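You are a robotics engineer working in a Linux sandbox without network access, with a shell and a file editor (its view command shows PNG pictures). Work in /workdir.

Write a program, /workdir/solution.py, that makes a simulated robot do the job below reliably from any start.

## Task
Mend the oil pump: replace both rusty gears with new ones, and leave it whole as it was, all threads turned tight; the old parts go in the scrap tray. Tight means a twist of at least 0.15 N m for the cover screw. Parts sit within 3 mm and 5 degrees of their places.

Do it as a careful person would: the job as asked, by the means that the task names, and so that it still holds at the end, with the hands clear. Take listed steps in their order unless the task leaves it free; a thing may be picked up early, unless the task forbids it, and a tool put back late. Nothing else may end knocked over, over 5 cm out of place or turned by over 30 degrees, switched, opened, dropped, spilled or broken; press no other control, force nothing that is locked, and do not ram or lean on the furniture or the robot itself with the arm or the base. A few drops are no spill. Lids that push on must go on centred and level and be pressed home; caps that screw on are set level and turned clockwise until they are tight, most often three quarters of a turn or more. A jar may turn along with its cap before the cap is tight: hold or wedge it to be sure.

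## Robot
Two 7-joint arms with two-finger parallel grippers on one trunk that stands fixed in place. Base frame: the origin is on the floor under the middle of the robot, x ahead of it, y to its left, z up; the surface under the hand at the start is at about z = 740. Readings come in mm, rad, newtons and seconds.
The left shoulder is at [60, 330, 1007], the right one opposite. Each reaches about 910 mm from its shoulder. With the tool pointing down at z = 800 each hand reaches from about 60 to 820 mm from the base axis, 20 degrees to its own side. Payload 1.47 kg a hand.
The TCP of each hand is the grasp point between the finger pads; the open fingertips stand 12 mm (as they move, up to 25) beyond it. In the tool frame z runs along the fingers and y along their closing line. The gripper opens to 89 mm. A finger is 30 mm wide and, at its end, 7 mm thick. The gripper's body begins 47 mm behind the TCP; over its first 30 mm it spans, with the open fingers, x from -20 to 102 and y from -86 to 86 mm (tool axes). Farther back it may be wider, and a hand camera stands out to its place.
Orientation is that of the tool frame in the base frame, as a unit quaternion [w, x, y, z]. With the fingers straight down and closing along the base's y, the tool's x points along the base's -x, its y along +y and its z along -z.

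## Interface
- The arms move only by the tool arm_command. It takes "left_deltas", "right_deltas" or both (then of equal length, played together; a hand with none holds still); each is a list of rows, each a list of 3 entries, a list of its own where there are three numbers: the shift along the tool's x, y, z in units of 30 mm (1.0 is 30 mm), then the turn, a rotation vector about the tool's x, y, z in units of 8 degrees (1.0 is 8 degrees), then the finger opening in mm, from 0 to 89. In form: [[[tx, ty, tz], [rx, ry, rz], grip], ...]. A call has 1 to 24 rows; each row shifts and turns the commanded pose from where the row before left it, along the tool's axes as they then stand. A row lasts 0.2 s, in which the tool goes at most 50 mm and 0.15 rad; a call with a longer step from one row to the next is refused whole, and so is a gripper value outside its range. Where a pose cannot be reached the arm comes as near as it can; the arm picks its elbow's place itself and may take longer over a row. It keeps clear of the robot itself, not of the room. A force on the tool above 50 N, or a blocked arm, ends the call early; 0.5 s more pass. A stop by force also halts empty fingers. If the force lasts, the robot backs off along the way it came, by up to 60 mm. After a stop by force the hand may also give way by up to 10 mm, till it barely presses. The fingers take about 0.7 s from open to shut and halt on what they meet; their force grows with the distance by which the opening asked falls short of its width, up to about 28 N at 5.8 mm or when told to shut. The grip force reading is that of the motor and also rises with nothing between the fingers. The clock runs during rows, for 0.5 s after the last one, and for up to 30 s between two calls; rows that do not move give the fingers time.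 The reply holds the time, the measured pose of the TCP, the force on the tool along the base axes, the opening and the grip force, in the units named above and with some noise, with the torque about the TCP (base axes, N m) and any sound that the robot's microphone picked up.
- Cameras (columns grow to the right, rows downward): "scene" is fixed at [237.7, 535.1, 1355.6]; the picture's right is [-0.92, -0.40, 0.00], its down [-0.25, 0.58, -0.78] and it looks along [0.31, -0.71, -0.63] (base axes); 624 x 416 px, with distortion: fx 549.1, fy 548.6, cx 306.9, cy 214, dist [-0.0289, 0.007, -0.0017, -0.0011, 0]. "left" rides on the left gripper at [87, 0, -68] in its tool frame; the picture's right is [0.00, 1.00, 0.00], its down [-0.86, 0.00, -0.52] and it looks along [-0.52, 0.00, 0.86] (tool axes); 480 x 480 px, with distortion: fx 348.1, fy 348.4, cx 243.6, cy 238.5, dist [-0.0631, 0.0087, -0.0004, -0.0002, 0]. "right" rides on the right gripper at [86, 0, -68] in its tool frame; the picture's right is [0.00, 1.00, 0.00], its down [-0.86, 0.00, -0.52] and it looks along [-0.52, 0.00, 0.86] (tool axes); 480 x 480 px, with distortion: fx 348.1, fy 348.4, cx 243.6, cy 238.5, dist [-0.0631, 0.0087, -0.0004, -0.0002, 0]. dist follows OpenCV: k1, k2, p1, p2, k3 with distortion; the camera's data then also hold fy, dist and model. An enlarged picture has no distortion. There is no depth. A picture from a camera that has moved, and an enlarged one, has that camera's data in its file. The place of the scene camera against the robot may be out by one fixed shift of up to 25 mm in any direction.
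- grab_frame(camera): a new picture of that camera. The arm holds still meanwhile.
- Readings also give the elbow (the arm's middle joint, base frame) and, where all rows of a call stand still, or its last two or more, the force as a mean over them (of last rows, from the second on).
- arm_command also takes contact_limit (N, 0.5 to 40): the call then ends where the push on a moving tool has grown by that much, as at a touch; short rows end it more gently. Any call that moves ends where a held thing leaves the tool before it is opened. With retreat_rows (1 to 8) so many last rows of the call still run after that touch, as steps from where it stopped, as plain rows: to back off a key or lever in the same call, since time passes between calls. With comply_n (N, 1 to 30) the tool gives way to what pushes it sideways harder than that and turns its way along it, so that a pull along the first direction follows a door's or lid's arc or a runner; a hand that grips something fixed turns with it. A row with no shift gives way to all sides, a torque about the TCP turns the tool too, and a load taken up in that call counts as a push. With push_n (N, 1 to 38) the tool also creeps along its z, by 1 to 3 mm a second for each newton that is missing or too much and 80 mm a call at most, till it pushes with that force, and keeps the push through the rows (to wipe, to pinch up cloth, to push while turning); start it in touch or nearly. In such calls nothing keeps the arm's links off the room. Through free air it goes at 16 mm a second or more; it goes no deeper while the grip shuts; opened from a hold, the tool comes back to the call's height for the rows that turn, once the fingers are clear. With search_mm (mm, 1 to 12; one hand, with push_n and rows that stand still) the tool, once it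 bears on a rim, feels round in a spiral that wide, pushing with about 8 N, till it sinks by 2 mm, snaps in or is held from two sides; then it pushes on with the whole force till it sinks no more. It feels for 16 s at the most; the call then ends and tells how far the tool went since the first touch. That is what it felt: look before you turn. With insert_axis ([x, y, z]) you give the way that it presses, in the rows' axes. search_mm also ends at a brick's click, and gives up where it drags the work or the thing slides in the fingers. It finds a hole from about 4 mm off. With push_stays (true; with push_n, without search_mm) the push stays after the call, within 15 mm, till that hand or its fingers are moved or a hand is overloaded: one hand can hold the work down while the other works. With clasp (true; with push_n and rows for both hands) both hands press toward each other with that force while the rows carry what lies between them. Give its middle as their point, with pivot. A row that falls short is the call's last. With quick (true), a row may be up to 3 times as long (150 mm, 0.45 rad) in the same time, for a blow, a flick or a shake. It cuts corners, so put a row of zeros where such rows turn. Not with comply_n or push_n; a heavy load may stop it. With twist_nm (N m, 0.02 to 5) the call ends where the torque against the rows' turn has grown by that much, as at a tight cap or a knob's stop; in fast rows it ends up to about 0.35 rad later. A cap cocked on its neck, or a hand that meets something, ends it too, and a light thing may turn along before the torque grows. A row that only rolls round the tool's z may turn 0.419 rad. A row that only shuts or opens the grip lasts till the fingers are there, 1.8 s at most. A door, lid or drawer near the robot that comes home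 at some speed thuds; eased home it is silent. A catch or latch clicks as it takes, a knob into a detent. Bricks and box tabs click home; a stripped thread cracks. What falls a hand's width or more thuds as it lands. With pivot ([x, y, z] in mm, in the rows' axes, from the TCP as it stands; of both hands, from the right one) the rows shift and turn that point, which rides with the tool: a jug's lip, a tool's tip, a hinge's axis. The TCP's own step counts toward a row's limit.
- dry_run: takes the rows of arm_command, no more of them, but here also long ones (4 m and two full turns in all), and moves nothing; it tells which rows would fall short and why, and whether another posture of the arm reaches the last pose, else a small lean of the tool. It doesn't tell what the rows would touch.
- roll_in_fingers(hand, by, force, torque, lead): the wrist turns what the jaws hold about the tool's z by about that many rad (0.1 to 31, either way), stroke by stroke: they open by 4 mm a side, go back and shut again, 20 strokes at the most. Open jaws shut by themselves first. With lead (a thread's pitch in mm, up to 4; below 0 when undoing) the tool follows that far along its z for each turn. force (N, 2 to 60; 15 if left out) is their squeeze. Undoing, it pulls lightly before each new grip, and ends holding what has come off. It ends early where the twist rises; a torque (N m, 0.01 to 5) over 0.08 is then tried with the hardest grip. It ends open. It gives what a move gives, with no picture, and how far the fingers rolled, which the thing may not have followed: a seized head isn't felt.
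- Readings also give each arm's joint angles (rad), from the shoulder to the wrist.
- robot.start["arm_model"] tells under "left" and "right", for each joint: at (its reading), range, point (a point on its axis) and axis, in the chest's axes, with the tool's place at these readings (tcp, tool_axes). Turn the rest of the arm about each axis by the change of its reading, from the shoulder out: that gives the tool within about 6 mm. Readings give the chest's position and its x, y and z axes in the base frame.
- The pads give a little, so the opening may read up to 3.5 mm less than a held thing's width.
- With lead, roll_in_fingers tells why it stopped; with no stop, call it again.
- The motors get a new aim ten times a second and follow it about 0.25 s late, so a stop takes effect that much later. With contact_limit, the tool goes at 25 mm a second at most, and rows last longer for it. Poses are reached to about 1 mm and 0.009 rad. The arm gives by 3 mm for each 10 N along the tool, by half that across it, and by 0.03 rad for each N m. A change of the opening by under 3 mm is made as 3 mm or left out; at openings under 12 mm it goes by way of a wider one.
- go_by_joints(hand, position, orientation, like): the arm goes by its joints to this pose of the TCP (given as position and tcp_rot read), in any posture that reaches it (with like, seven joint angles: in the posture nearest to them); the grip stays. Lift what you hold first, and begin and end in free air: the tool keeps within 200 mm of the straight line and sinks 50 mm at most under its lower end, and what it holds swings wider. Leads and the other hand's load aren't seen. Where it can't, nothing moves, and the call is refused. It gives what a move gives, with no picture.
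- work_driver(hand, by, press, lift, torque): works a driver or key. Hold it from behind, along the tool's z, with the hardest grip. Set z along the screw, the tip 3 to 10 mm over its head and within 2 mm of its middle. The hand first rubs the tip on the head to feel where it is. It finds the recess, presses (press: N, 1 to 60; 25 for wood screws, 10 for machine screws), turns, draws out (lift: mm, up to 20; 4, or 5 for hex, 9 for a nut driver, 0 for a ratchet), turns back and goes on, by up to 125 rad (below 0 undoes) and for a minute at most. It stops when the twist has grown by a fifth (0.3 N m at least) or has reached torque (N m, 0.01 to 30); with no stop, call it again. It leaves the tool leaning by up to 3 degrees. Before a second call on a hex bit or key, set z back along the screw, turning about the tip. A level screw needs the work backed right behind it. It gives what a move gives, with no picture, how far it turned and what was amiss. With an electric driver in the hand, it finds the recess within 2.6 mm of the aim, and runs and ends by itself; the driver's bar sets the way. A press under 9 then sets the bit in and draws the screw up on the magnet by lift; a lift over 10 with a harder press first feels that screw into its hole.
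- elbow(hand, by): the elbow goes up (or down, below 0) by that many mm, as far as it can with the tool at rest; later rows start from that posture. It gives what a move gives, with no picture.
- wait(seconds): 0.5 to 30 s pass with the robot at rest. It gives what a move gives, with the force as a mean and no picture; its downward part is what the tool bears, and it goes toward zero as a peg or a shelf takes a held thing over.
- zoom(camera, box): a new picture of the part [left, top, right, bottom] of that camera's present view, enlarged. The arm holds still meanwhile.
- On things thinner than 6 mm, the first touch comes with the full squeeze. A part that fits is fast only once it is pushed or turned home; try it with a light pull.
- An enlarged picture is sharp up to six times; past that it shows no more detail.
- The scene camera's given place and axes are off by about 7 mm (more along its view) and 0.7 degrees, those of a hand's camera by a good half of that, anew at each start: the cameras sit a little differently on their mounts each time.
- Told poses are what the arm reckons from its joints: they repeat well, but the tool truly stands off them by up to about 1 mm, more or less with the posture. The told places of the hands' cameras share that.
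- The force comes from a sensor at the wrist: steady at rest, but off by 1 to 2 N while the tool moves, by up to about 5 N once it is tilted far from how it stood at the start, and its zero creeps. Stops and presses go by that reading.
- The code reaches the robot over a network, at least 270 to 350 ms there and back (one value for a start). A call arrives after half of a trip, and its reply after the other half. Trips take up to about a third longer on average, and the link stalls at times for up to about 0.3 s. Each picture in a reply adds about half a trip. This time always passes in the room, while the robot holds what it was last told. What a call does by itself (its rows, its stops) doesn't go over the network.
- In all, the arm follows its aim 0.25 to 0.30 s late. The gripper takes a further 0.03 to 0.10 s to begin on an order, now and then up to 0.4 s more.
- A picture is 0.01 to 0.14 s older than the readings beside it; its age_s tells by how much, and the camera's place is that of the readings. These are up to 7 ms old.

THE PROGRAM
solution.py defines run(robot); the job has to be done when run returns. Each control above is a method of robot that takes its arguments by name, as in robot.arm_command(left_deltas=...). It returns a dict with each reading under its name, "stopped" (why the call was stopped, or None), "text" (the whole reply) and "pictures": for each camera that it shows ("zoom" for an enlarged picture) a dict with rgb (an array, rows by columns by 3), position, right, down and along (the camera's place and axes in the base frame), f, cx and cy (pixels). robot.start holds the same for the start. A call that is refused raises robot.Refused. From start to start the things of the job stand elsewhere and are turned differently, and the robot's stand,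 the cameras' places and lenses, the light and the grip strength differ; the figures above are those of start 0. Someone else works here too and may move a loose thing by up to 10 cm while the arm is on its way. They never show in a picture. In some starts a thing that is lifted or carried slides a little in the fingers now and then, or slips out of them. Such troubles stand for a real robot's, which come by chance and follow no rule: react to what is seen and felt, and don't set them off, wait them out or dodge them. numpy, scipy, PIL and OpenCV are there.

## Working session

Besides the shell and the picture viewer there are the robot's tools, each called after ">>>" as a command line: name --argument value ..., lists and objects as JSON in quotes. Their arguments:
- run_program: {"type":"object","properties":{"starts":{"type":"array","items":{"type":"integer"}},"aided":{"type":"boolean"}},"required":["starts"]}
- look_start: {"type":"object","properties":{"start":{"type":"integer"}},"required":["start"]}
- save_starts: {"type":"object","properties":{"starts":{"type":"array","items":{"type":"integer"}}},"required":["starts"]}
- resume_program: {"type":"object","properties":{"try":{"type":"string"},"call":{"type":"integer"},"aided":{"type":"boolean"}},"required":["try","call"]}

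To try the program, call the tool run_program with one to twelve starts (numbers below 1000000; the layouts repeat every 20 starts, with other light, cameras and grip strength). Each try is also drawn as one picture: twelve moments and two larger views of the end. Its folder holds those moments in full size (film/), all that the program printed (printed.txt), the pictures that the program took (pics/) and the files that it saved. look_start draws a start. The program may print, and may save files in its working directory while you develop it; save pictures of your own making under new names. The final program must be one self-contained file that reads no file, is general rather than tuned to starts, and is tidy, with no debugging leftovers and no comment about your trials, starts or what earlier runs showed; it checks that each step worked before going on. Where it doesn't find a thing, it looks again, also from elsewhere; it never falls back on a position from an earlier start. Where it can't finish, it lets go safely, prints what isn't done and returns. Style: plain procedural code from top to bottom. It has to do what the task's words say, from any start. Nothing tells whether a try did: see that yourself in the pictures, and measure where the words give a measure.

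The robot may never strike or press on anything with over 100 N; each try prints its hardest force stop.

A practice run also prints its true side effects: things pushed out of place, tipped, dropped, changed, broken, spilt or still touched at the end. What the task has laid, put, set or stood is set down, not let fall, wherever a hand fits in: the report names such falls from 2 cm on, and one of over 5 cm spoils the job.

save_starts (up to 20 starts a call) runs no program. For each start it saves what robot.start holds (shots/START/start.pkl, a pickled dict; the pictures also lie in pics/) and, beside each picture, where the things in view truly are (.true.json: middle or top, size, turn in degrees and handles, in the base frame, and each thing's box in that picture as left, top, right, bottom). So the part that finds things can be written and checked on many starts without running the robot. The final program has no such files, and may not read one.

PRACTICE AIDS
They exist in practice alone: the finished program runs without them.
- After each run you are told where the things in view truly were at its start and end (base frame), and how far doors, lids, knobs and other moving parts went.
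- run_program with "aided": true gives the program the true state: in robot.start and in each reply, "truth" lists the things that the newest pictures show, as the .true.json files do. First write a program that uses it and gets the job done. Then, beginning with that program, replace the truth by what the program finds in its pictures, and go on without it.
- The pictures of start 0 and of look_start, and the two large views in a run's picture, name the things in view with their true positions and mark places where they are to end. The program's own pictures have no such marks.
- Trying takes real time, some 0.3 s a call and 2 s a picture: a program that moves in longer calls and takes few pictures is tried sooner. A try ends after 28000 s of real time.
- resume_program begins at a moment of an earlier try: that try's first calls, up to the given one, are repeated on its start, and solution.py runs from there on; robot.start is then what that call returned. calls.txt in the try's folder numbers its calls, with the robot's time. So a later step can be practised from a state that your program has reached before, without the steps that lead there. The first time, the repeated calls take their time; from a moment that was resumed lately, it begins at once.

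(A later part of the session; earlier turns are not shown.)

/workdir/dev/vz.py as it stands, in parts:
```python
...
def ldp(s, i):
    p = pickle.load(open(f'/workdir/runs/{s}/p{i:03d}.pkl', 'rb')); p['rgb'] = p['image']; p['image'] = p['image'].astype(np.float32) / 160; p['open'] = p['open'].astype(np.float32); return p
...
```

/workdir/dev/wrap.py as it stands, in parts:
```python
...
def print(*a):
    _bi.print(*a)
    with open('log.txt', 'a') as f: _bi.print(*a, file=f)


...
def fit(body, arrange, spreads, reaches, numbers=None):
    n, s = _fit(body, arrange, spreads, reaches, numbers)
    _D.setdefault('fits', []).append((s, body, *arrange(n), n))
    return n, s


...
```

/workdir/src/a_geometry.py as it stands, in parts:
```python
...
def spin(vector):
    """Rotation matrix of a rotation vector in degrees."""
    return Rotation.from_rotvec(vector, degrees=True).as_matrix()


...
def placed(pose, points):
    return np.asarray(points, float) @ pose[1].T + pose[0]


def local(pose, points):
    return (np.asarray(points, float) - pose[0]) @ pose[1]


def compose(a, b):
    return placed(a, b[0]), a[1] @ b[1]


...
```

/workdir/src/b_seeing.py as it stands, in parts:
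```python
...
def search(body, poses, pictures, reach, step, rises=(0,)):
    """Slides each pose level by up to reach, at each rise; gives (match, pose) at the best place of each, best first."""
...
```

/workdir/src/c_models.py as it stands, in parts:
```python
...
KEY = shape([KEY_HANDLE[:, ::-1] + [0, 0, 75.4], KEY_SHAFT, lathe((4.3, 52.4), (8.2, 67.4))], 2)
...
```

```bash
cd /workdir && cat dev/mont.py; R=runs/039_start98; python3 dev/mont.py v/a.png 3 480 $R/f100_KEY_BLOCK_50.jpg $R/f085_KEY_BLOCK_84.jpg $R/f095_KEY_BLOCK_14.jpg; cat dev/vz.py
```

```text
import sys, cv2, numpy as np
out, cols, *fs = sys.argv[1:]
cols = int(cols); size = 480
if fs[0].isdigit(): size = int(fs.pop(0))
ims = []
for f in fs:
    im = cv2.imread(f)
    if im is None: print('missing', f); continue
    s = size / max(im.shape[:2]); im = cv2.resize(im, None, fx=s, fy=s, interpolation=cv2.INTER_AREA if s < 1 else cv2.INTER_CUBIC)
    t = np.zeros((size, size, 3), np.uint8); t[:im.shape[0], :im.shape[1]] = im[:size, :size]
    cv2.putText(t, '/'.join(f.split('/')[-2:])[:-4], (3, 12), 0, 0.42, (0, 255, 255), 1); ims.append(t)
while len(ims) % cols: ims.append(np.zeros_like(ims[0]))
cv2.imwrite(out, np.vstack([np.hstack(ims[i:i + cols]) for i in range(0, len(ims), cols)]))
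import pickle, sys, glob, json, time
for f in sorted(glob.glob('/workdir/src/[a-d]_*.py')): exec(open(f).read())
def load(path, corr=None):
    d = pickle.load(open(path if path.endswith('.pkl') else path + '.pkl', 'rb'))
    if 'image' in d: return d
    rgb = d['rgb']; im = rgb.astype(np.float32)
    A = np.array([d['right'], d['down'], d['along']], float).T; u, _, vt = np.linalg.svd(A)
    op = np.ones(rgb.shape[:2], np.float32); op[:2] = op[-2:] = 0; op[:, :2] = op[:, -2:] = 0
    p = dict(rgb=rgb, image=im / 160, camera=(np.array(d['position'], float), u @ vt), focal=np.array([d['f'], d.get('fy', d['f'])]), centre=np.array([d['cx'], d['cy']]), dist=d.get('dist', [0] * 5), open=op, truth=d.get('truth'), tcp=d.get('tcp'))
    return p if corr is None else corrected(p, corr)
def tru(p, name): return [t for t in p['truth'] if t['name'] == name and 'centre' in t]
def ortho(p, centre, half, step):
    return sample(p['rgb'], to_pixels(p, ground(np.array(centre, float), half, step)))
def overlay(p, items, k=2, col=(0, 255, 0)):
    im = cv2.resize(p['rgb'], None, fx=k, fy=k, interpolation=cv2.INTER_CUBIC)
    for body, pose in items:
        i = seen_edges(body, pose, p['camera'][0])
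        a, b = [(to_pixels(p, placed(pose, body['points'][i] + s * body['steps'][i])) + 0.5) * k - 0.5 for s in (-0.25, 0.25)]
        for q, r in zip(a, b): cv2.line(im, tuple(int(x) for x in q * 16), tuple(int(x) for x in r * 16), col, 1, cv2.LINE_AA, 4)
    return im
def sheet(path, ims, cols, size=None, labels=None):
    size = size or ims[0].shape[1]
    h = int(size * ims[0].shape[0] / ims[0].shape[1])
    out = np.zeros((h * ((len(ims) - 1) // cols + 1), size * cols, 3), np.uint8)
    for i, im in enumerate(ims):
        if im.dtype != np.uint8: im = (np.clip(im, 0, 1) * 255).astype(np.uint8)
        if im.ndim == 2: im = np.dstack([im] * 3)
        t = cv2.resize(im, (size, h), interpolation=cv2.INTER_AREA if im.shape[1] > size else cv2.INTER_CUBIC).copy()
        if labels: cv2.putText(t, str(labels[i]), (3, 14), 0, 0.45, (255, 255, 0), 1)
        out[i // cols * h:(i // cols + 1) * h, i % cols * size:(i % cols + 1) * size] = t
    cv2.imwrite(path, out[..., ::-1])
def gridded(p, centre, half, step, every=5):
    im = ortho(p, centre, half, step).copy(); n = im.shape[0]; c = n // 2
    for k in range(-int(half // every), int(half // every) + 1):
        x = int(round(c + k * every / step))
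        if 0 <= x < n:
            col = (255, 0, 0) if k == 0 else (0, 255, 255) if k % 2 == 0 else (0, 120, 120)
            im[x, ::4] = col; im[::4, x] = col
    return im
def dimfit(build, q, free, sets, spacing, reaches, verbose=True):
    """sets: list of dict(arrange, spreads, n). joint fit of dims"""
    for reach in reaches:
        sol = build(q); B = shape(sol, spacing)
        # sample -> vertex weights
        V = np.vstack(sol); W = []; base = 0
        for corners in sol:
            hull = ConvexHull(corners)
            for face, others in enumerate(hull.neighbors):
                for k, other in enumerate(others):
                    if other < face or hull.equations[face, :3] @ hull.equations[other, :3] > 0.9999: continue
                    ia, ib = np.delete(hull.simplices[face], k); c = int(np.ceil(length(corners[ib] - corners[ia]) / spacing))
                    W += [(base + ia, base + ib, (i + .5) / c) for i in range(c)]
            base += len(corners)
        W = np.array(W); ia, ib, fr = W[:, 0].astype(int), W[:, 1].astype(int), W[:, 2:]
        D = []
        for k in free:
            dV = (np.vstack(build(dict(q, **{k: q[k] + 0.01}))) - V) / 0.01; D.append(dV[ia] * (1 - fr) + dV[ib] * fr)
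        H = np.eye(len(free)) * 2.0; g = np.zeros(len(free)); shares = []
        for S in sets:
            n0 = S['n']; ar = S['arrange']
            n, sh = fit(B, lambda n: ar(n + n0), S['spreads'], [reach] * 2); S['n'] = n = n + n0; shares.append(sh)
            pose, pics = ar(n); Jl, Jd, r = [], [], []
            alt = [ar(n + 0.01 * e) for e in np.eye(len(n))]
            for j, p in enumerate(pics):
                t = trace_edges(B, pose, p, reach); idx = seen_edges(B, pose, p['camera'][0])
                f = lambda p, pose, pts: ((to_pixels(p, placed(pose, pts)) - t['pixels']) * t['normals']).sum(1)
                m = f(p, pose, t['points']); w = np.sqrt(t['weights'] / (1 + (m / max(t['grain'], .35 * reach)) ** 2))
                Jl.append(np.array([(f(a[1][j], a[0], t['points']) - m) / 0.01 * w for a in alt]).T)
                Jd.append(np.array([(f(p, pose, t['points'] + 0.01 * d[idx]) - m) / 0.01 * w for d in D]).T); r.append(m * w)
            Jl, Jd, r = np.vstack(Jl), np.vstack(Jd), np.concatenate(r)
            A = np.linalg.inv(Jl.T @ Jl + np.diag(0.25 / np.array(S['spreads']) ** 2))
            H += Jd.T @ Jd - Jd.T @ Jl @ A @ Jl.T @ Jd; g += Jd.T @ r - Jd.T @ Jl @ A @ Jl.T @ r
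        st = -np.linalg.solve(H, g)
        for k, d in zip(free, st): q[k] += d
        if verbose: print(reach, 'share %.3f' % np.mean(shares), {k: round(float(q[k]), 2) for k in free})
    return q
import os
CAL = pickle.load(open('/workdir/dev/cal2.pkl', 'rb')) if os.path.exists('/workdir/dev/cal2.pkl') else {}
MNT = {}
def rundir(s): return glob.glob(f'/workdir/runs/01[45]_start{s}/')[0]
def mount(s, h):
    if (s, h) not in MNT:
        ps = [load(rundir(s) + f'cal{h}_{i}') for i in range(3)]
        A = np.vstack([np.c_[p['tcp'][1], np.eye(3)] for p in ps]); y = np.concatenate([p['camera'][0] - p['tcp'][0] for p in ps])
        x = np.linalg.lstsq(np.vstack([A, [0, 0, 0, 0, 0, 1]]), np.r_[y, 0], rcond=None)[0]
        MNT[s, h] = (x[:3], Rotation.from_matrix([p['tcp'][1].T @ p['camera'][1] for p in ps]).mean().as_matrix()), x[3:]
    return MNT[s, h]
def ld(s, name, h='right', cal=True):
    p = load(rundir(s) + name)
    try: m, b = mount(s, h)
    except Exception: return p
    p['camera'] = (p['camera'][0] - b, p['camera'][1]); R = p['camera'][1] @ m[1].T
    p['tool'] = (p['camera'][0] - R @ m[0], R)
    return corrected(p, CAL[s, h][0]) if cal and (s, h) in CAL else p
STARTS = (24, 25, 26, 27, 28, 29, 30, 31, 32, 33, 35)
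np.set_printoptions(suppress=True, linewidth=200)
def ldp(s, i):
    p = pickle.load(open(f'/workdir/runs/{s}/p{i:03d}.pkl', 'rb')); p['rgb'] = p['image']; p['image'] = p['image'].astype(np.float32) / 160; p['open'] = p['open'].astype(np.float32); return p
np.set_printoptions(suppress=True, precision=2, linewidth=200)
```

View /workdir/v/a.png

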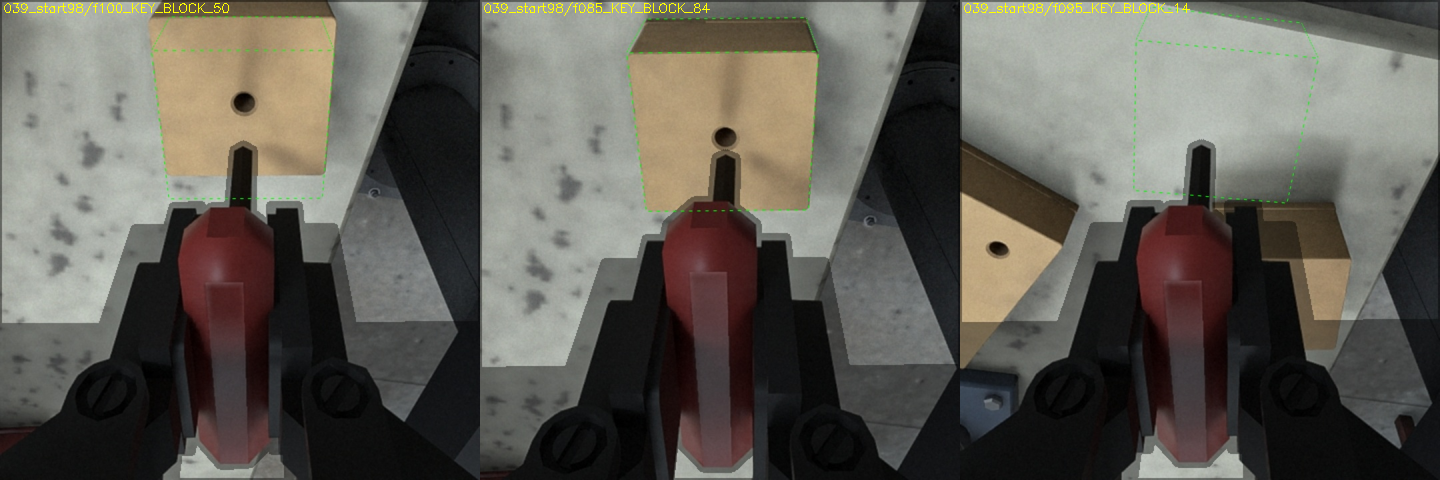

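```bash
cd /workdir && awk '/== step 8/,/== step 10/' runs/039_start104/log.txt | cut -c1-230 | head -90
```

```text
 183.1 #93 == step 8 take_key () real 261
 183.1 #93    FAKE ['key', 'key block'] 83
 190.3 #96    measure_loose key KEY pic [25] share 0.08 [360.7, 1.4, 745.2] yaw -117.7 tilt 0.0 n   0.1s
 190.3 #96         truth [('key block', [409.0, -63.0, 760.0], -102.0, 0), ('hex key', [409.0, -63.0, 788.0], -102.0, 0)]
 190.3 #96    measure_loose key False
Setback: the key is no longer where it was.
 200.1 #102    measure_loose key block KEY_BLOCK pic [26, 27] share 0.12 [346.2, -5.2, 741.6] yaw -122.7 tilt 0.0 n   0.1s
 200.1 #102         truth [('key block', [409.0, -63.0, 760.0], -102.0, 0), ('hex key', [409.0, -63.0, 788.0], -102.0, 0)]
 200.1 #102    measure_loose key block False
 200.1 #102    measure_loose new gear 2 GEAR pic [26, 27] share 0.70 [453.7, 45.1, 762.8] yaw 114.5 tilt 0.4 n   0.1s
 200.1 #102         truth [('new gear', [453.0, 45.0, 764.0], -66.0, 0), ('cover screw', [550.0, 36.0, 806.0], -90.0, 0)]
 219.3 #114    match_resting key KEY pic [30, 31] share 0.20 [431.1, -19.2, 749.1] yaw -21.9 tilt 90.0 n   0.4s
 219.3 #114         truth [('key block', [409.0, -63.0, 760.0], -102.0, 0), ('hex key', [409.0, -63.0, 788.0], -102.0, 0)]
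 219.3 #114    match_tumbled key KEY pic [30, 31] share 0.84 [409.4, -62.7, 744.7] yaw 77.8 tilt 0.3 n   108.9s
 219.3 #114         truth [('key block', [409.0, -63.0, 760.0], -102.0, 0), ('hex key', [409.0, -63.0, 788.0], -102.0, 0)]
 219.3 #114    note_place key [412.6, -54.6, 743.4] yaw 77.9 tilt 7.0 fitted False
 262.8 #123    measure_loose key KEY pic [34] share 0.78 [412.7, -52.2, 746.7] yaw 77.8 tilt 7.0 n   0.1s
 262.8 #123         truth [('key block', [409.0, -63.0, 760.0], -102.0, 0), ('hex key', [409.0, -63.0, 788.0], -102.0, 0)]
 272.4 #128    take key by left opening 40 w 15.5 lean 7 hold [ 0. -0. 70.]
 272.4 #128 == step 9 undo_screw (-1,) real 485
 276.2 #132    measure_hold  KEY pic [35, 36] share 0.61 [546.4, 122.1, 855.4] yaw 52.4 tilt 3.8 n [0.11, 0.08, -0.38, -0.44, 4.01, 0.44]  0.3s
 276.2 #132         truth [('hex key', [545.0, 120.0, 901.0], -127.0, 7), ('cover screw', [550.0, 124.0, 806.0], -90.0, 0)]
 276.2 #132    measure_pump  PUMP_COVERED pic [35] share 0.77 [550.2, 79.9, 739.7] yaw -90.0 tilt 0.0 n   0.0s
 276.2 #132         truth [('wear plate', [550.0, 80.0, 799.0], -90.0, 0), ('pump cover', [550.0, 80.0, 817.0], -90.0, 0)]
 276.2 #132    sight_screw  HEAD pic [36] share 0.82 [550.1, 124.5, 826.4] yaw -0.0 tilt 0.0 n   12.2s
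 276.2 #132         truth [('cover screw', [550.0, 124.0, 806.0], -90.0, 0), ('pump cover', [550.0, 80.0, 817.0], -90.0, 0)]
 276.2 #132    sight_screw rise 0.1 roll 83 hold [ 4.   0.5 69.5]
 330.6 #161    press_home key calls 29 off [-0.3 -0.4 31.9] tip [-0.1 -0.5 31.9] lean 0.0 F [ 0.  -0.7 -0.2]
Setback: the key does not go in.
 339.2 #165    measure_hold  KEY pic [37] share 0.54 [410.3, -63.6, 796.6] yaw -102.1 tilt 0.4 n [0.16, -0.13, -0.09, 0.27, 0.21, -0.03]  1.1s
 339.2 #165         truth [('key block', [409.0, -63.0, 760.0], -102.0, 0), ('hex key', [411.0, -59.0, 841.0], 78.0, 3)]
 339.2 #165    measure_loose key block KEY_BLOCK pic [37] share 0.77 [409.8, -63.4, 739.3] yaw -102.2 tilt 0.0 n   0.0s
 339.2 #165         truth [('key block', [409.0, -63.0, 760.0], -102.0, 0), ('hex key', [411.0, -59.0, 841.0], 78.0, 3)]
 389.0 #194    press_home key calls 29 off [ 0.3 -0.8 61.5] tip [ 0.1 -0.8 61.5] lean 4.1 F [-0.1 -0.5  0. ]
Setback: the key does not go in.
 391.8 #197    measure_hold  KEY pic [38] share 0.55 [409.1, -63.3, 795.9] yaw -102.0 tilt 0.4 n [0.13, -0.09, -0.09, 0.2, 0.04, -0.03]  1.7s
 391.8 #197         truth [('key block', [410.0, -63.0, 760.0], -102.0, 0), ('hex key', [411.0, -59.0, 841.0], 78.0, 3)]
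 391.8 #197    measure_loose key block KEY_BLOCK pic [38] share 0.79 [409.7, -63.1, 739.4] yaw -102.2 tilt 0.0 n   0.0s
 391.8 #197         truth [('key block', [410.0, -63.0, 760.0], -102.0, 0), ('hex key', [411.0, -59.0, 841.0], 78.0, 3)]
 441.4 #226    press_home key calls 29 off [ 1.2 -1.7 62.2] tip [ 1.1 -1.9 62.2] lean 4.1 F [-0.1 -0.7 -0.1]
Setback: the key does not go in.
 444.3 #229    measure_hold  KEY pic [39] share 0.54 [408.7, -62.5, 795.2] yaw -102.0 tilt 0.2 n [0.19, -0.01, -0.12, 0.05, 0.16, 0.01]  1.0s
 444.3 #229         truth [('key block', [410.0, -63.0, 760.0], -102.0, 0), ('hex key', [410.0, -58.0, 840.0], 78.0, 3)]
 444.3 #229    measure_loose key block KEY_BLOCK pic [39] share 0.78 [409.7, -63.3, 739.5] yaw -102.2 tilt 0.0 n   0.0s
 444.3 #229         truth [('key block', [410.0, -63.0, 760.0], -102.0, 0), ('hex key', [410.0, -58.0, 840.0], 78.0, 3)]
 494.0 #258    press_home key calls 29 off [ 0.2 -0.7 61.6] tip [ 0.  -0.9 61.6] lean 4.3 F [-0.2 -0.7 -0.1]
Setback: the key does not go in.
 496.7 #261    measure_hold  KEY pic [40] share 0.55 [409.7, -62.9, 796.1] yaw -101.9 tilt 0.5 n [0.14, -0.01, -0.07, 0.01, 0.03, -0.04]  1.0s
 496.7 #261         truth [('key block', [410.0, -63.0, 760.0], -102.0, 0), ('hex key', [411.0, -59.0, 841.0], 78.0, 3)]
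 496.7 #261    measure_loose key block KEY_BLOCK pic [40] share 0.80 [410.1, -62.9, 739.5] yaw -102.2 tilt 0.0 n   0.0s
 496.7 #261         truth [('key block', [410.0, -63.0, 760.0], -102.0, 0), ('hex key', [411.0, -59.0, 841.0], 78.0, 3)]
 546.2 #290    press_home key calls 29 off [ 0.7 -1.  62.6] tip [ 0.9 -0.8 62.6] lean 4.3 F [-0.2 -0.8 -0.2]
Setback: the key does not go in.
 549.1 #293    measure_hold  KEY pic [41] share 0.53 [410.0, -63.2, 794.4] yaw -102.5 tilt 0.1 n [0.13, -0.01, -0.05, 0.01, 0.08, 0.03]  1.1s
 549.1 #293         truth [('key block', [410.0, -62.0, 760.0], -102.0, 0), ('hex key', [411.0, -59.0, 839.0], 78.0, 2)]
 549.1 #293    measure_loose key block KEY_BLOCK pic [41] share 0.79 [410.0, -63.0, 739.2] yaw -102.3 tilt 0.0 n   0.1s
 549.1 #293         truth [('key block', [410.0, -62.0, 760.0], -102.0, 0), ('hex key', [411.0, -59.0, 839.0], 78.0, 2)]
 598.8 #322    press_home key calls 29 off [ 0.9 -1.8 61.7] tip [ 0.9 -1.8 61.7] lean 4.4 F [-0.2 -0.6 -0.3]
Setback: the key does not go in.
 601.6 #325    measure_hold  KEY pic [42] share 0.57 [410.0, -63.4, 795.4] yaw -101.6 tilt 0.1 n [0.13, 0.04, -0.07, -0.01, 0.09, 0.01]  1.1s
 601.6 #325         truth [('key block', [410.0, -62.0, 760.0], -102.0, 0), ('hex key', [411.0, -59.0, 840.0], 78.0, 2)]
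 601.6 #325    measure_loose key block KEY_BLOCK pic [42] share 0.81 [409.8, -62.4, 739.1] yaw -102.2 tilt 0.0 n   0.1s
 601.6 #325         truth [('key block', [410.0, -62.0, 760.0], -102.0, 0), ('hex key', [411.0, -59.0, 840.0], 78.0, 2)]
 651.9 #354    press_home key calls 29 off [ 0.4 -0.9 62.4] tip [ 0.8 -0.8 62.4] lean 4.5 F [-0.2 -0.7 -0.1]
Setback: the key does not go in.
 654.6 #357    measure_hold  KEY pic [43] share 0.56 [409.1, -62.1, 795.1] yaw -101.7 tilt 0.3 n [0.18, -0.07, -0.11, -0.09, 0.09, -0.27]  1.1s
 654.6 #357         truth [('key block', [410.0, -62.0, 760.0], -102.0, 0), ('hex key', [410.0, -58.0, 839.0], 78.0, 2)]
 654.6 #357    measure_loose key block KEY_BLOCK pic [43] share 0.79 [409.9, -62.3, 739.4] yaw -102.3 tilt 0.0 n   0.0s
 654.6 #357         truth [('key block', [410.0, -62.0, 760.0], -102.0, 0), ('hex key', [410.0, -58.0, 839.0], 78.0, 2)]
 704.8 #386    press_home key calls 29 off [ 0.6 -1.5 62. ] tip [ 0.6 -1.2 62. ] lean 4.6 F [-0.2 -0.9 -0.2]
Setback: the key does not go in.
 707.6 #389    measure_hold  KEY pic [44] share 0.56 [410.0, -60.3, 796.0] yaw -102.3 tilt 1.8 n [0.33, 0.07, -0.5, 0.06, 1.37, 0.3]  1.0s
 707.6 #389         truth [('key block', [410.0, -62.0, 760.0], -102.0, 0), ('hex key', [411.0, -58.0, 840.0], 78.0, 3)]
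 707.6 #389    measure_loose key block KEY_BLOCK pic [44] share 0.79 [409.8, -62.2, 739.3] yaw -102.3 tilt 0.0 n   0.0s
 707.6 #389         truth [('key block', [410.0, -62.0, 760.0], -102.0, 0), ('hex key', [411.0, -58.0, 840.0], 78.0, 3)]
 751.7 #413    press_home key calls 24 off [-0.7 -1.6 -1.3] tip [-0.4 -1.6 -1.3] lean 6.0 F [-0.3 -1.   0.1]
 756.4 #417    measure_loose key KEY pic [45] share 0.75 [410.1, -59.9, 745.7] yaw -101.9 tilt 0.0 n   0.0s
 756.4 #417         truth [('key block', [410.0, -60.0, 760.0], -102.0, 0), ('hex key', [410.0, -60.0, 788.0], 78.0, 0)]
 766.0 #422    take key by left opening 40 w 15.5 lean 0 hold [ 0.2  0.  70.2]
 774.8 #427    measure_hold  KEY pic [46, 47] share 0.81 [549.7, 123.6, 854.4] yaw 52.6 tilt 0.2 n [0.29, 0.22, -0.14, 0.02, -0.09, -0.51]  0.3s
 774.8 #427         truth [('hex key', [550.0, 124.0, 897.0], -127.0, 0), ('cover screw', [550.0, 124.0, 806.0], -90.0, 0)]
 774.8 #427    measure_pump  PUMP_COVERED pic [46] share 0.80 [550.5, 79.8, 739.7] yaw -90.0 tilt 0.0 n   0.0s
 774.8 #427         truth [('wear plate', [550.0, 80.0, 799.0], -90.0, 0), ('pump cover', [550.0, 80.0, 817.0], -90.0, 0)]
 774.8 #427    sight_screw  HEAD pic [47] share 0.91 [550.3, 124.4, 826.5] yaw -0.0 tilt 0.0 n   129.3s
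 774.8 #427         truth [('cover screw', [550.0, 124.0, 806.0], -90.0, 0), ('pump cover', [550.0, 80.0, 817.0], -90.0, 0)]
 774.8 #427    sight_screw rise 0.1 roll 83 hold [ 0.4  0.2 70.1]
 781.5 #429    press_home key calls 2 off [-0.2 -0.2  0.3] tip [ 0.1 -0.2  0.3] lean 0.0 F [ 0.1 -1.4  0. ]
 789.7 #431    next_bite True [550.5 125.  891.8] F [-0.7 -0.9  2.3] T 0.01
 797.8 #433    next_bite True [550.3 125.  892.8] F [-1.5 -1.2  4.2] T 0.02
 806.1 #435    next_bite True [550.7 124.8 893.4] F [-1.8 -0.9  4. ] T 0.02
```

```bash
cd /workdir && awk '/== step 10/,/== step 11/' runs/039_start99/log.txt | cut -c1-230 | head -60
```

```text
 281.5 #126 == step 10 undo_screw (1,) real 494
 286.0 #130    measure_hold  KEY pic [31, 32] share 0.85 [599.1, -64.4, 855.5] yaw 101.1 tilt 0.2 n [-0.04, -0.02, 0.01, 0.01, -0.03, -0.05]  0.5s
 286.0 #130         truth [('hex key', [599.0, -64.0, 898.0], 101.0, 0), ('cover screw', [600.0, -64.0, 806.0], -90.0, 0)]
 286.0 #130    measure_pump  PUMP_COVERED pic [31] share 0.77 [600.2, -19.9, 740.1] yaw -90.1 tilt 0.0 n   0.1s
 286.0 #130         truth [('wear plate', [600.0, -20.0, 799.0], -90.0, 0), ('pump cover', [600.0, -20.0, 817.0], -90.0, 0)]
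 286.0 #130    sight_screw  HEAD pic [32] share 0.92 [600.0, -64.4, 826.5] yaw -0.0 tilt 0.0 n   13.0s
 286.0 #130         truth [('cover screw', [600.0, -64.0, 806.0], -90.0, 0), ('pump cover', [600.0, -20.0, 817.0], -90.0, 0)]
 286.0 #130    sight_screw rise -0.2 roll 93 hold [ 0.5 -0.  73.3]
 293.5 #132    press_home key calls 2 off [0.5 0.4 0.3] tip [0.7 0.1 0.3] lean 0.0 F [-0.1 -0.2  0.7]
 301.7 #134    next_bite True [599.9 -64.  895.2] F [-0.1 -0.1  2.4] T -0.01
 310.0 #136    next_bite True [600.  -63.8 896.2] F [-0.5 -0.2  4.1] T 0.01
 318.4 #138    next_bite True [599.9 -64.1 896.7] F [-1.2 -0.7  5.3] T 0.00
 326.7 #140    next_bite True [600.2 -64.2 897.7] F [-1.2 -1.1  4.9] T 0.00
 334.9 #142    next_bite True [600.1 -64.2 898.5] F [-0.1 -1.6  4.4] T 0.01
 343.3 #144    next_bite True [600.  -63.9 900. ] F [ 0.2 -1.5  5.7] T 0.02
 351.5 #146    next_bite True [600.1 -64.4 900.6] F [ 0.3 -1.5  5.6] T 0.01
 359.8 #148    next_bite True [599.9 -64.7 901.2] F [ 0.2 -2.1  5.2] T 0.01
 368.2 #150    next_bite False [600.5 -63.8 904. ] F [-2.3 -1.5  7.4] T 0.00
 373.0 #155    measure_hold  KEY pic [33, 34] share 0.81 [601.0, -65.9, 855.1] yaw 101.1 tilt 2.6 n [-0.36, 0.02, 1.19, 0.07, 2.76, 0.07]  0.3s
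 373.0 #155         truth [('hex key', [600.0, -62.0, 896.0], 101.0, 1), ('cover screw', [600.0, -65.0, 814.0], -93.0, 0)]
 373.0 #155    measure_pump  PUMP_COVERED pic [33] share 0.76 [600.3, -19.8, 740.1] yaw -90.1 tilt 0.0 n   0.0s
 373.0 #155         truth [('wear plate', [600.0, -20.0, 799.0], -90.0, 0), ('pump cover', [600.0, -20.0, 817.0], -90.0, 0)]
 373.0 #155    sight_screw  HEAD pic [34] share 0.89 [600.1, -64.4, 834.2] yaw -0.0 tilt 0.0 n   10.3s
 373.0 #155         truth [('cover screw', [600.0, -65.0, 814.0], -93.0, 0), ('pump cover', [600.0, -20.0, 817.0], -90.0, 0)]
 373.0 #155    sight_screw rise 7.5 roll 91 hold [ 3.  -0.1 74.4]
 429.0 #184    press_home key calls 29 off [-0.1 -0.8 35.1] tip [-0.1 -1.1 35.1] lean 0.0 F [-0.1 -0.1 -0.8]
Setback: the key does not go in.
 435.8 #187    measure_hold  KEY pic [35] share 0.62 [458.4, -202.9, 795.5] yaw -82.3 tilt 0.4 n [-0.21, 0.1, -0.17, -0.44, -0.26, -0.01]  0.2s
 435.8 #187         truth [('key block', [457.0, -204.0, 760.0], -82.0, 0), ('hex key', [458.0, -205.0, 837.0], -82.0, 1)]
 435.8 #187    measure_loose key block KEY_BLOCK pic [35] share 0.74 [457.2, -204.0, 739.3] yaw -82.3 tilt 0.0 n   0.0s
 435.8 #187         truth [('key block', [457.0, -204.0, 760.0], -82.0, 0), ('hex key', [458.0, -205.0, 837.0], -82.0, 1)]
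 455.6 #197    press_home key calls 10 off [1.1 1.4 1. ] tip [1.5 1.7 1. ] lean 2.5 F [-0.1  0.   0.4]
 460.4 #201    measure_loose key KEY pic [36] share 0.76 [458.4, -204.8, 745.5] yaw -82.1 tilt 0.0 n   0.0s
 460.4 #201         truth [('key block', [458.0, -204.0, 760.0], -82.0, 0), ('hex key', [458.0, -205.0, 788.0], -82.0, 0)]
 467.8 #204    take key by right opening 40 w 15.6 lean 0 hold [-0.3 -0.  69.6]
 475.1 #208    measure_hold  KEY pic [37, 38] share 0.84 [599.8, -64.2, 857.5] yaw 101.4 tilt 0.3 n [0.02, -0.11, -0.37, 0.04, 0.27, 0.49]  0.3s
 475.1 #208         truth [('hex key', [600.0, -64.0, 899.0], 102.0, 0), ('cover screw', [600.0, -65.0, 814.0], -112.0, 0)]
 475.1 #208    measure_pump  PUMP_COVERED pic [37] share 0.76 [600.3, -19.9, 740.3] yaw -90.1 tilt 0.0 n   0.0s
 475.1 #208         truth [('wear plate', [600.0, -20.0, 799.0], -90.0, 0), ('pump cover', [600.0, -20.0, 817.0], -90.0, 0)]
 475.1 #208    sight_screw  HEAD pic [38] share 0.89 [600.1, -64.4, 834.2] yaw -0.0 tilt 0.0 n   88.8s
 475.1 #208         truth [('cover screw', [600.0, -65.0, 814.0], -112.0, 0), ('pump cover', [600.0, -20.0, 817.0], -90.0, 0)]
 475.1 #208    sight_screw rise 7.4 roll 71 hold [-0.  -0.2 69.2]
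 481.6 #210    press_home key calls 2 off [ 0.4 -0.1 -0.4] tip [ 0.4  0.1 -0.4] lean 0.0 F [ 1.3 -0.3  0.6]
 498.9 #219    measure_hold  KEY pic [39, 40] share 0.84 [598.9, -63.7, 855.4] yaw 101.4 tilt 0.1 n [-0.02, 0.04, 0.01, -0.14, -0.11, -0.05]  0.3s
 498.9 #219         truth [('cover screw', [600.0, -64.0, 814.0], 127.0, 0), ('hex key', [599.0, -64.0, 898.0], 102.0, 0)]
 498.9 #219    measure_pump  PUMP_COVERED pic [39] share 0.75 [600.4, -19.7, 740.1] yaw -90.1 tilt 0.0 n   0.0s
 498.9 #219         truth [('wear plate', [600.0, -20.0, 799.0], -90.0, 0), ('pump cover', [600.0, -20.0, 817.0], -90.0, 0)]
 498.9 #219    sight_screw  HEAD pic [40] share 0.88 [600.0, -64.2, 834.2] yaw -0.0 tilt 0.0 n   28.5s
 498.9 #219         truth [('cover screw', [600.0, -64.0, 814.0], 127.0, 0), ('pump cover', [600.0, -20.0, 817.0], -90.0, 0)]
 498.9 #219    sight_screw rise 7.5 roll 72 hold [-0.1  0.  69.2]
 498.9 #219 == step 11 stow_key () real 980
```

```bash
cd /workdir && cat > /tmp/k1.py <<'E'
exec(open('/workdir/dev/vz.py').read())
run='039_start99'
for ids in ((31,32),(33,34),(35,)):
    pics=[ldp(run,i) for i in ids]
    hold=pics[0]['hold']; tl=pics[0]['tool']
    t=[t for t in pics[0]['truth'] if t['name']=='hex key'][0]
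    print(ids,'hold',hold[0],'truth centre in tool',local(tl,t['centre']),t['tilt'], 'hold centre', placed(hold,[0,0,42.3]))
    pads=np.array([0,0,15])
    def slid(n):
        R=spin(n[3:]); return pads+n[:3]+R@(hold[0]-pads), R@hold[1]
    for sx in (0.4,1,2,4):
        res=[]
        for x,z in [(0,0),(-1.5,0),(1.5,0),(0,-3),(0,3),(0,6),(0,9),(-2,3),(2,-3)]:
            n,s=fit(KEY,lambda n:(compose(tl,slid(n)),pics),(sx,0.7,5,0.5,2,1),(2.5,1.5,0.8,0.5),np.array([x,0,z,0,0,0.]))
            res.append((round(s,3),n.round(1).tolist(),slid(n)[0].round(1).tolist(),placed(slid(n),[0,0,42.3]).round(1).tolist()))
        res.sort(reverse=True)
        print(' sx',sx)
        for r in res[:3]: print('    ',r)
E
python3 /tmp/k1.py; R=runs/039_start99; python3 dev/mont.py v/a.png 3 480 $R/f033_KEY_81.jpg $R/f034_KEY_81.jpg $R/f035_KEY_62.jpg
```

```text
(31, 32) hold [ 0.57  0.02 73.26] truth centre in tool [ 0.99  0.38 30.8 ] 0 hold centre [ 0.54  0.01 30.96]
 sx 0.4
     (np.float64(0.853), [-0.0, -0.0, 0.0, 0.0, -0.0, -0.0], [0.5, -0.0, 73.3], [0.5, -0.0, 31.0])
     (np.float64(0.853), [-0.0, -0.0, 0.0, 0.0, -0.0, -0.1], [0.5, -0.0, 73.3], [0.5, -0.0, 31.0])
     (np.float64(0.853), [-0.0, -0.0, 0.0, 0.0, -0.0, -0.1], [0.5, -0.0, 73.3], [0.5, -0.0, 31.0])
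 sx 1
     (np.float64(0.853), [-0.1, -0.0, 0.0, 0.0, -0.0, -0.0], [0.5, -0.0, 73.3], [0.5, -0.0, 31.0])
     (np.float64(0.853), [-0.1, -0.0, 0.0, 0.0, -0.0, -0.0], [0.5, -0.0, 73.3], [0.5, -0.0, 31.0])
     (np.float64(0.853), [-0.1, -0.0, 0.0, 0.0, -0.0, -0.1], [0.5, -0.0, 73.3], [0.5, -0.0, 31.0])
 sx 2
     (np.float64(0.854), [-0.1, -0.0, 0.0, 0.0, -0.0, -0.1], [0.5, -0.0, 73.3], [0.5, -0.0, 31.0])
     (np.float64(0.854), [-0.1, -0.0, 0.0, 0.0, -0.0, -0.1], [0.5, -0.0, 73.3], [0.5, -0.0, 31.0])
     (np.float64(0.854), [-0.1, -0.0, 0.0, 0.0, -0.0, -0.1], [0.5, -0.0, 73.3], [0.5, -0.0, 31.0])
 sx 4
     (np.float64(0.854), [-0.1, -0.0, 0.0, 0.0, -0.0, -0.1], [0.5, -0.0, 73.3], [0.5, -0.0, 31.0])
     (np.float64(0.854), [-0.1, -0.0, 0.0, 0.0, -0.0, -0.1], [0.5, -0.0, 73.3], [0.5, -0.0, 31.0])
     (np.float64(0.854), [-0.1, -0.0, 0.0, 0.0, -0.0, -0.1], [0.5, -0.0, 73.3], [0.5, -0.0, 31.0])
(33, 34) hold [ 0.51 -0.01 73.27] truth centre in tool [-1.17  0.14 33.5 ] 1 hold centre [ 0.5  -0.   30.97]
 sx 0.4
     (np.float64(0.814), [-0.4, 0.0, 1.2, 0.1, 2.8, 0.1], [3.0, -0.0, 74.4], [0.9, -0.0, 32.1])
     (np.float64(0.814), [-0.4, 0.0, 1.2, 0.1, 2.8, 0.1], [3.0, -0.0, 74.4], [0.9, -0.0, 32.1])
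     (np.float64(0.814), [-0.4, 0.0, 1.2, 0.1, 2.8, 0.1], [3.0, -0.1, 74.4], [0.9, -0.0, 32.1])
 sx 1
     (np.float64(0.831), [-1.8, -0.0, 2.2, 0.1, 1.8, 0.0], [0.5, -0.1, 75.4], [-0.8, -0.0, 33.1])
     (np.float64(0.831), [-1.8, -0.0, 2.2, 0.1, 1.8, 0.0], [0.5, -0.1, 75.4], [-0.8, -0.0, 33.1])
     (np.float64(0.831), [-1.8, -0.0, 2.2, 0.1, 1.8, 0.0], [0.5, -0.1, 75.4], [-0.8, -0.0, 33.1])
 sx 2
     (np.float64(0.832), [-2.0, -0.0, 2.3, 0.1, 1.8, 0.0], [0.4, -0.1, 75.5], [-1.0, -0.0, 33.2])
     (np.float64(0.832), [-2.0, -0.0, 2.3, 0.1, 1.8, 0.0], [0.4, -0.1, 75.5], [-1.0, -0.0, 33.2])
     (np.float64(0.832), [-2.0, -0.0, 2.3, 0.1, 1.8, 0.0], [0.4, -0.1, 75.5], [-1.0, -0.0, 33.2])
 sx 4
     (np.float64(0.83), [-2.0, -0.0, 2.3, 0.1, 1.8, 0.0], [0.3, -0.1, 75.5], [-1.0, -0.0, 33.2])
     (np.float64(0.83), [-2.0, -0.0, 2.3, 0.1, 1.8, 0.0], [0.3, -0.1, 75.5], [-1.0, -0.0, 33.2])
     (np.float64(0.83), [-2.0, -0.0, 2.3, 0.1, 1.8, 0.0], [0.3, -0.1, 75.5], [-1.0, -0.0, 33.2])
(35,) hold [ 2.96 -0.05 74.37] truth centre in tool [-1.39 -0.13 32.89] 1 hold centre [ 0.91 -0.01 32.12]
 sx 0.4
     (np.float64(0.62), [-0.2, 0.1, -0.2, -0.4, -0.3, -0.0], [2.5, 0.5, 74.2], [0.6, 0.2, 32.0])
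     (np.float64(0.62), [-0.2, 0.1, -0.2, -0.4, -0.3, -0.0], [2.5, 0.5, 74.2], [0.6, 0.2, 32.0])
     (np.float64(0.62), [-0.2, 0.1, -0.2, -0.4, -0.3, -0.0], [2.5, 0.5, 74.2], [0.6, 0.2, 32.0])
 sx 1
     (np.float64(0.654), [-1.2, 0.1, 0.5, -0.4, -0.9, -0.0], [0.9, 0.5, 74.9], [-0.5, 0.2, 32.6])
     (np.float64(0.654), [-1.2, 0.1, 0.5, -0.4, -0.9, -0.0], [0.9, 0.5, 74.9], [-0.5, 0.2, 32.6])
     (np.float64(0.654), [-1.2, 0.1, 0.5, -0.4, -0.9, -0.0], [0.9, 0.5, 74.9], [-0.5, 0.2, 32.6])
 sx 2
     (np.float64(0.654), [-1.4, 0.1, 0.6, -0.4, -1.0, 0.0], [0.5, 0.5, 75.0], [-0.8, 0.2, 32.7])
     (np.float64(0.652), [-1.4, 0.1, 0.6, -0.4, -1.0, -0.0], [0.5, 0.5, 75.0], [-0.8, 0.2, 32.8])
     (np.float64(0.652), [-1.4, 0.1, 0.6, -0.4, -1.0, -0.0], [0.5, 0.5, 75.0], [-0.8, 0.2, 32.8])
 sx 4
     (np.float64(0.654), [-1.4, 0.1, 0.6, -0.4, -1.0, -0.0], [0.5, 0.5, 75.0], [-0.8, 0.2, 32.7])
     (np.float64(0.651), [-1.5, 0.1, 0.7, -0.4, -1.0, -0.0], [0.5, 0.5, 75.1], [-0.9, 0.2, 32.8])
     (np.float64(0.651), [-1.5, 0.1, 0.7, -0.4, -1.0, -0.0], [0.5, 0.5, 75.1], [-0.9, 0.2, 32.8])
missing runs/039_start99/f035_KEY_62.jpg[ WARN:0@0.014] global loadsave.cpp:275 findDecoder imread_('runs/039_start99/f035_KEY_62.jpg'): can't open/read file: check file path/integrity
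```

View /workdir/v/a.png

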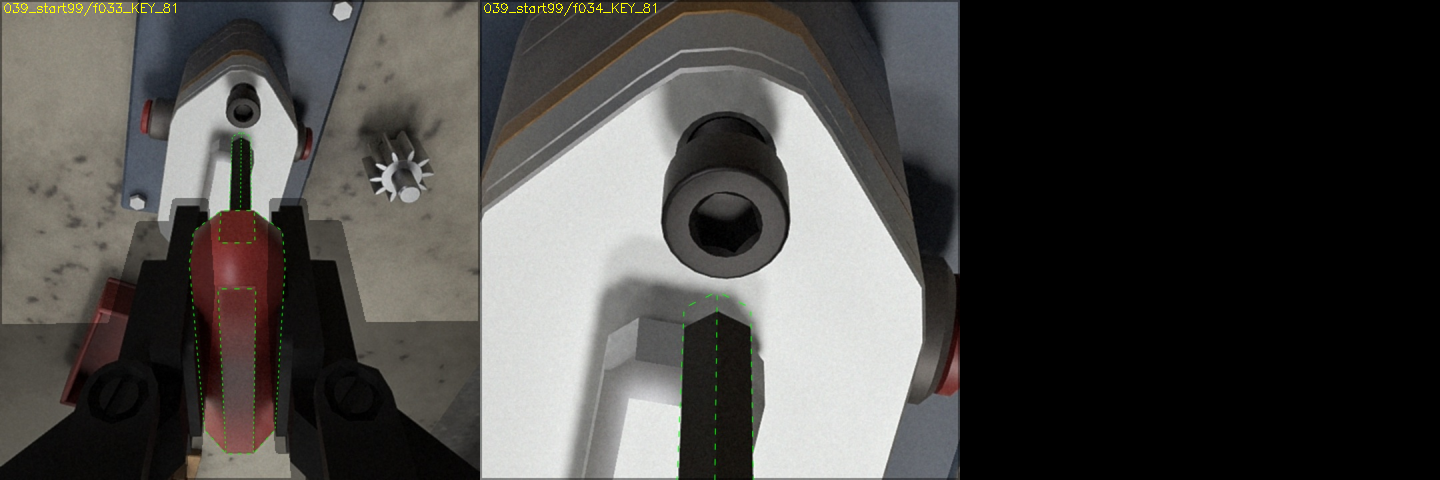

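```bash
cd /workdir && ls runs | awk -F_ '{print $1}' | sort | uniq -c | tail -22; du -sh runs; df -h . | tail -1; cat > /tmp/k2.py <<'E'
exec(open('/workdir/dev/vz.py').read())
import re
pads=np.array([0,0,15]); out=[]
runs=sorted(glob.glob('/workdir/runs/03[1-9]_*'))
for rd in runs[int(sys.argv[1])::2]:
    run=rd.split('/')[-1]
    if not os.path.exists(rd+'/log.txt'): continue
    for l in open(rd+'/log.txt'):
        m=re.search(r'measure_hold  KEY pic \[([\d, ]+)\]',l)
        if not m: continue
        ids=[int(x) for x in m.group(1).split(',')]
        try: pics=[ldp(run,i) for i in ids]
        except Exception: continue
        hold=pics[0]['hold']; tl=pics[0]['tool']
        t=[t for t in pics[0]['truth'] or [] if t['name']=='hex key' and 'centre' in t]
        if not t or hold[1][2,2]>-0.98: continue
        def slid(n):
            R=spin(n[3:]); return pads+n[:3]+R@(hold[0]-pads), R@hold[1]
        rec=dict(run=run,ids=ids,truth=local(tl,t[0]['centre']),prior=hold[0])
        for sx in (0.4,1,2):
            res=[fit(KEY,lambda n:(compose(tl,slid(n)),pics),(sx,0.7,5,0.5,2,1),(2.5,1.5,0.8,0.5),np.array([x,0,z,0,0,0.])) for x,z in [(0,0),(0,-3),(0,3),(0,6),(0,9)]]
            n,s=max(res,key=lambda r:r[1]-abs(r[0][0])/60-abs(r[0][2])/300)
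            rec[sx]=(s,n,slid(n)[0],placed(slid(n),[0,0,42.3]))
        out.append(rec)
pickle.dump(out,open('/tmp/k2_%s.pkl'%sys.argv[1],'wb')); print(len(out))
E
export OMP_NUM_THREADS=1; (timeout 560 python3 /tmp/k2.py 0 & timeout 560 python3 /tmp/k2.py 1; wait)
```

```text
     12 015
      1 016
      4 017
      1 018
      1 019
      4 020
      1 021
      1 022
      1 023
      1 024
      4 025
      1 026
      2 027
      1 028
      4 029
      8 030
      1 031
      8 032
      4 033
      8 034
      4 035
      8 039
11G	runs
/dev/vda        252G   13G   70G  15% /
92
106
```

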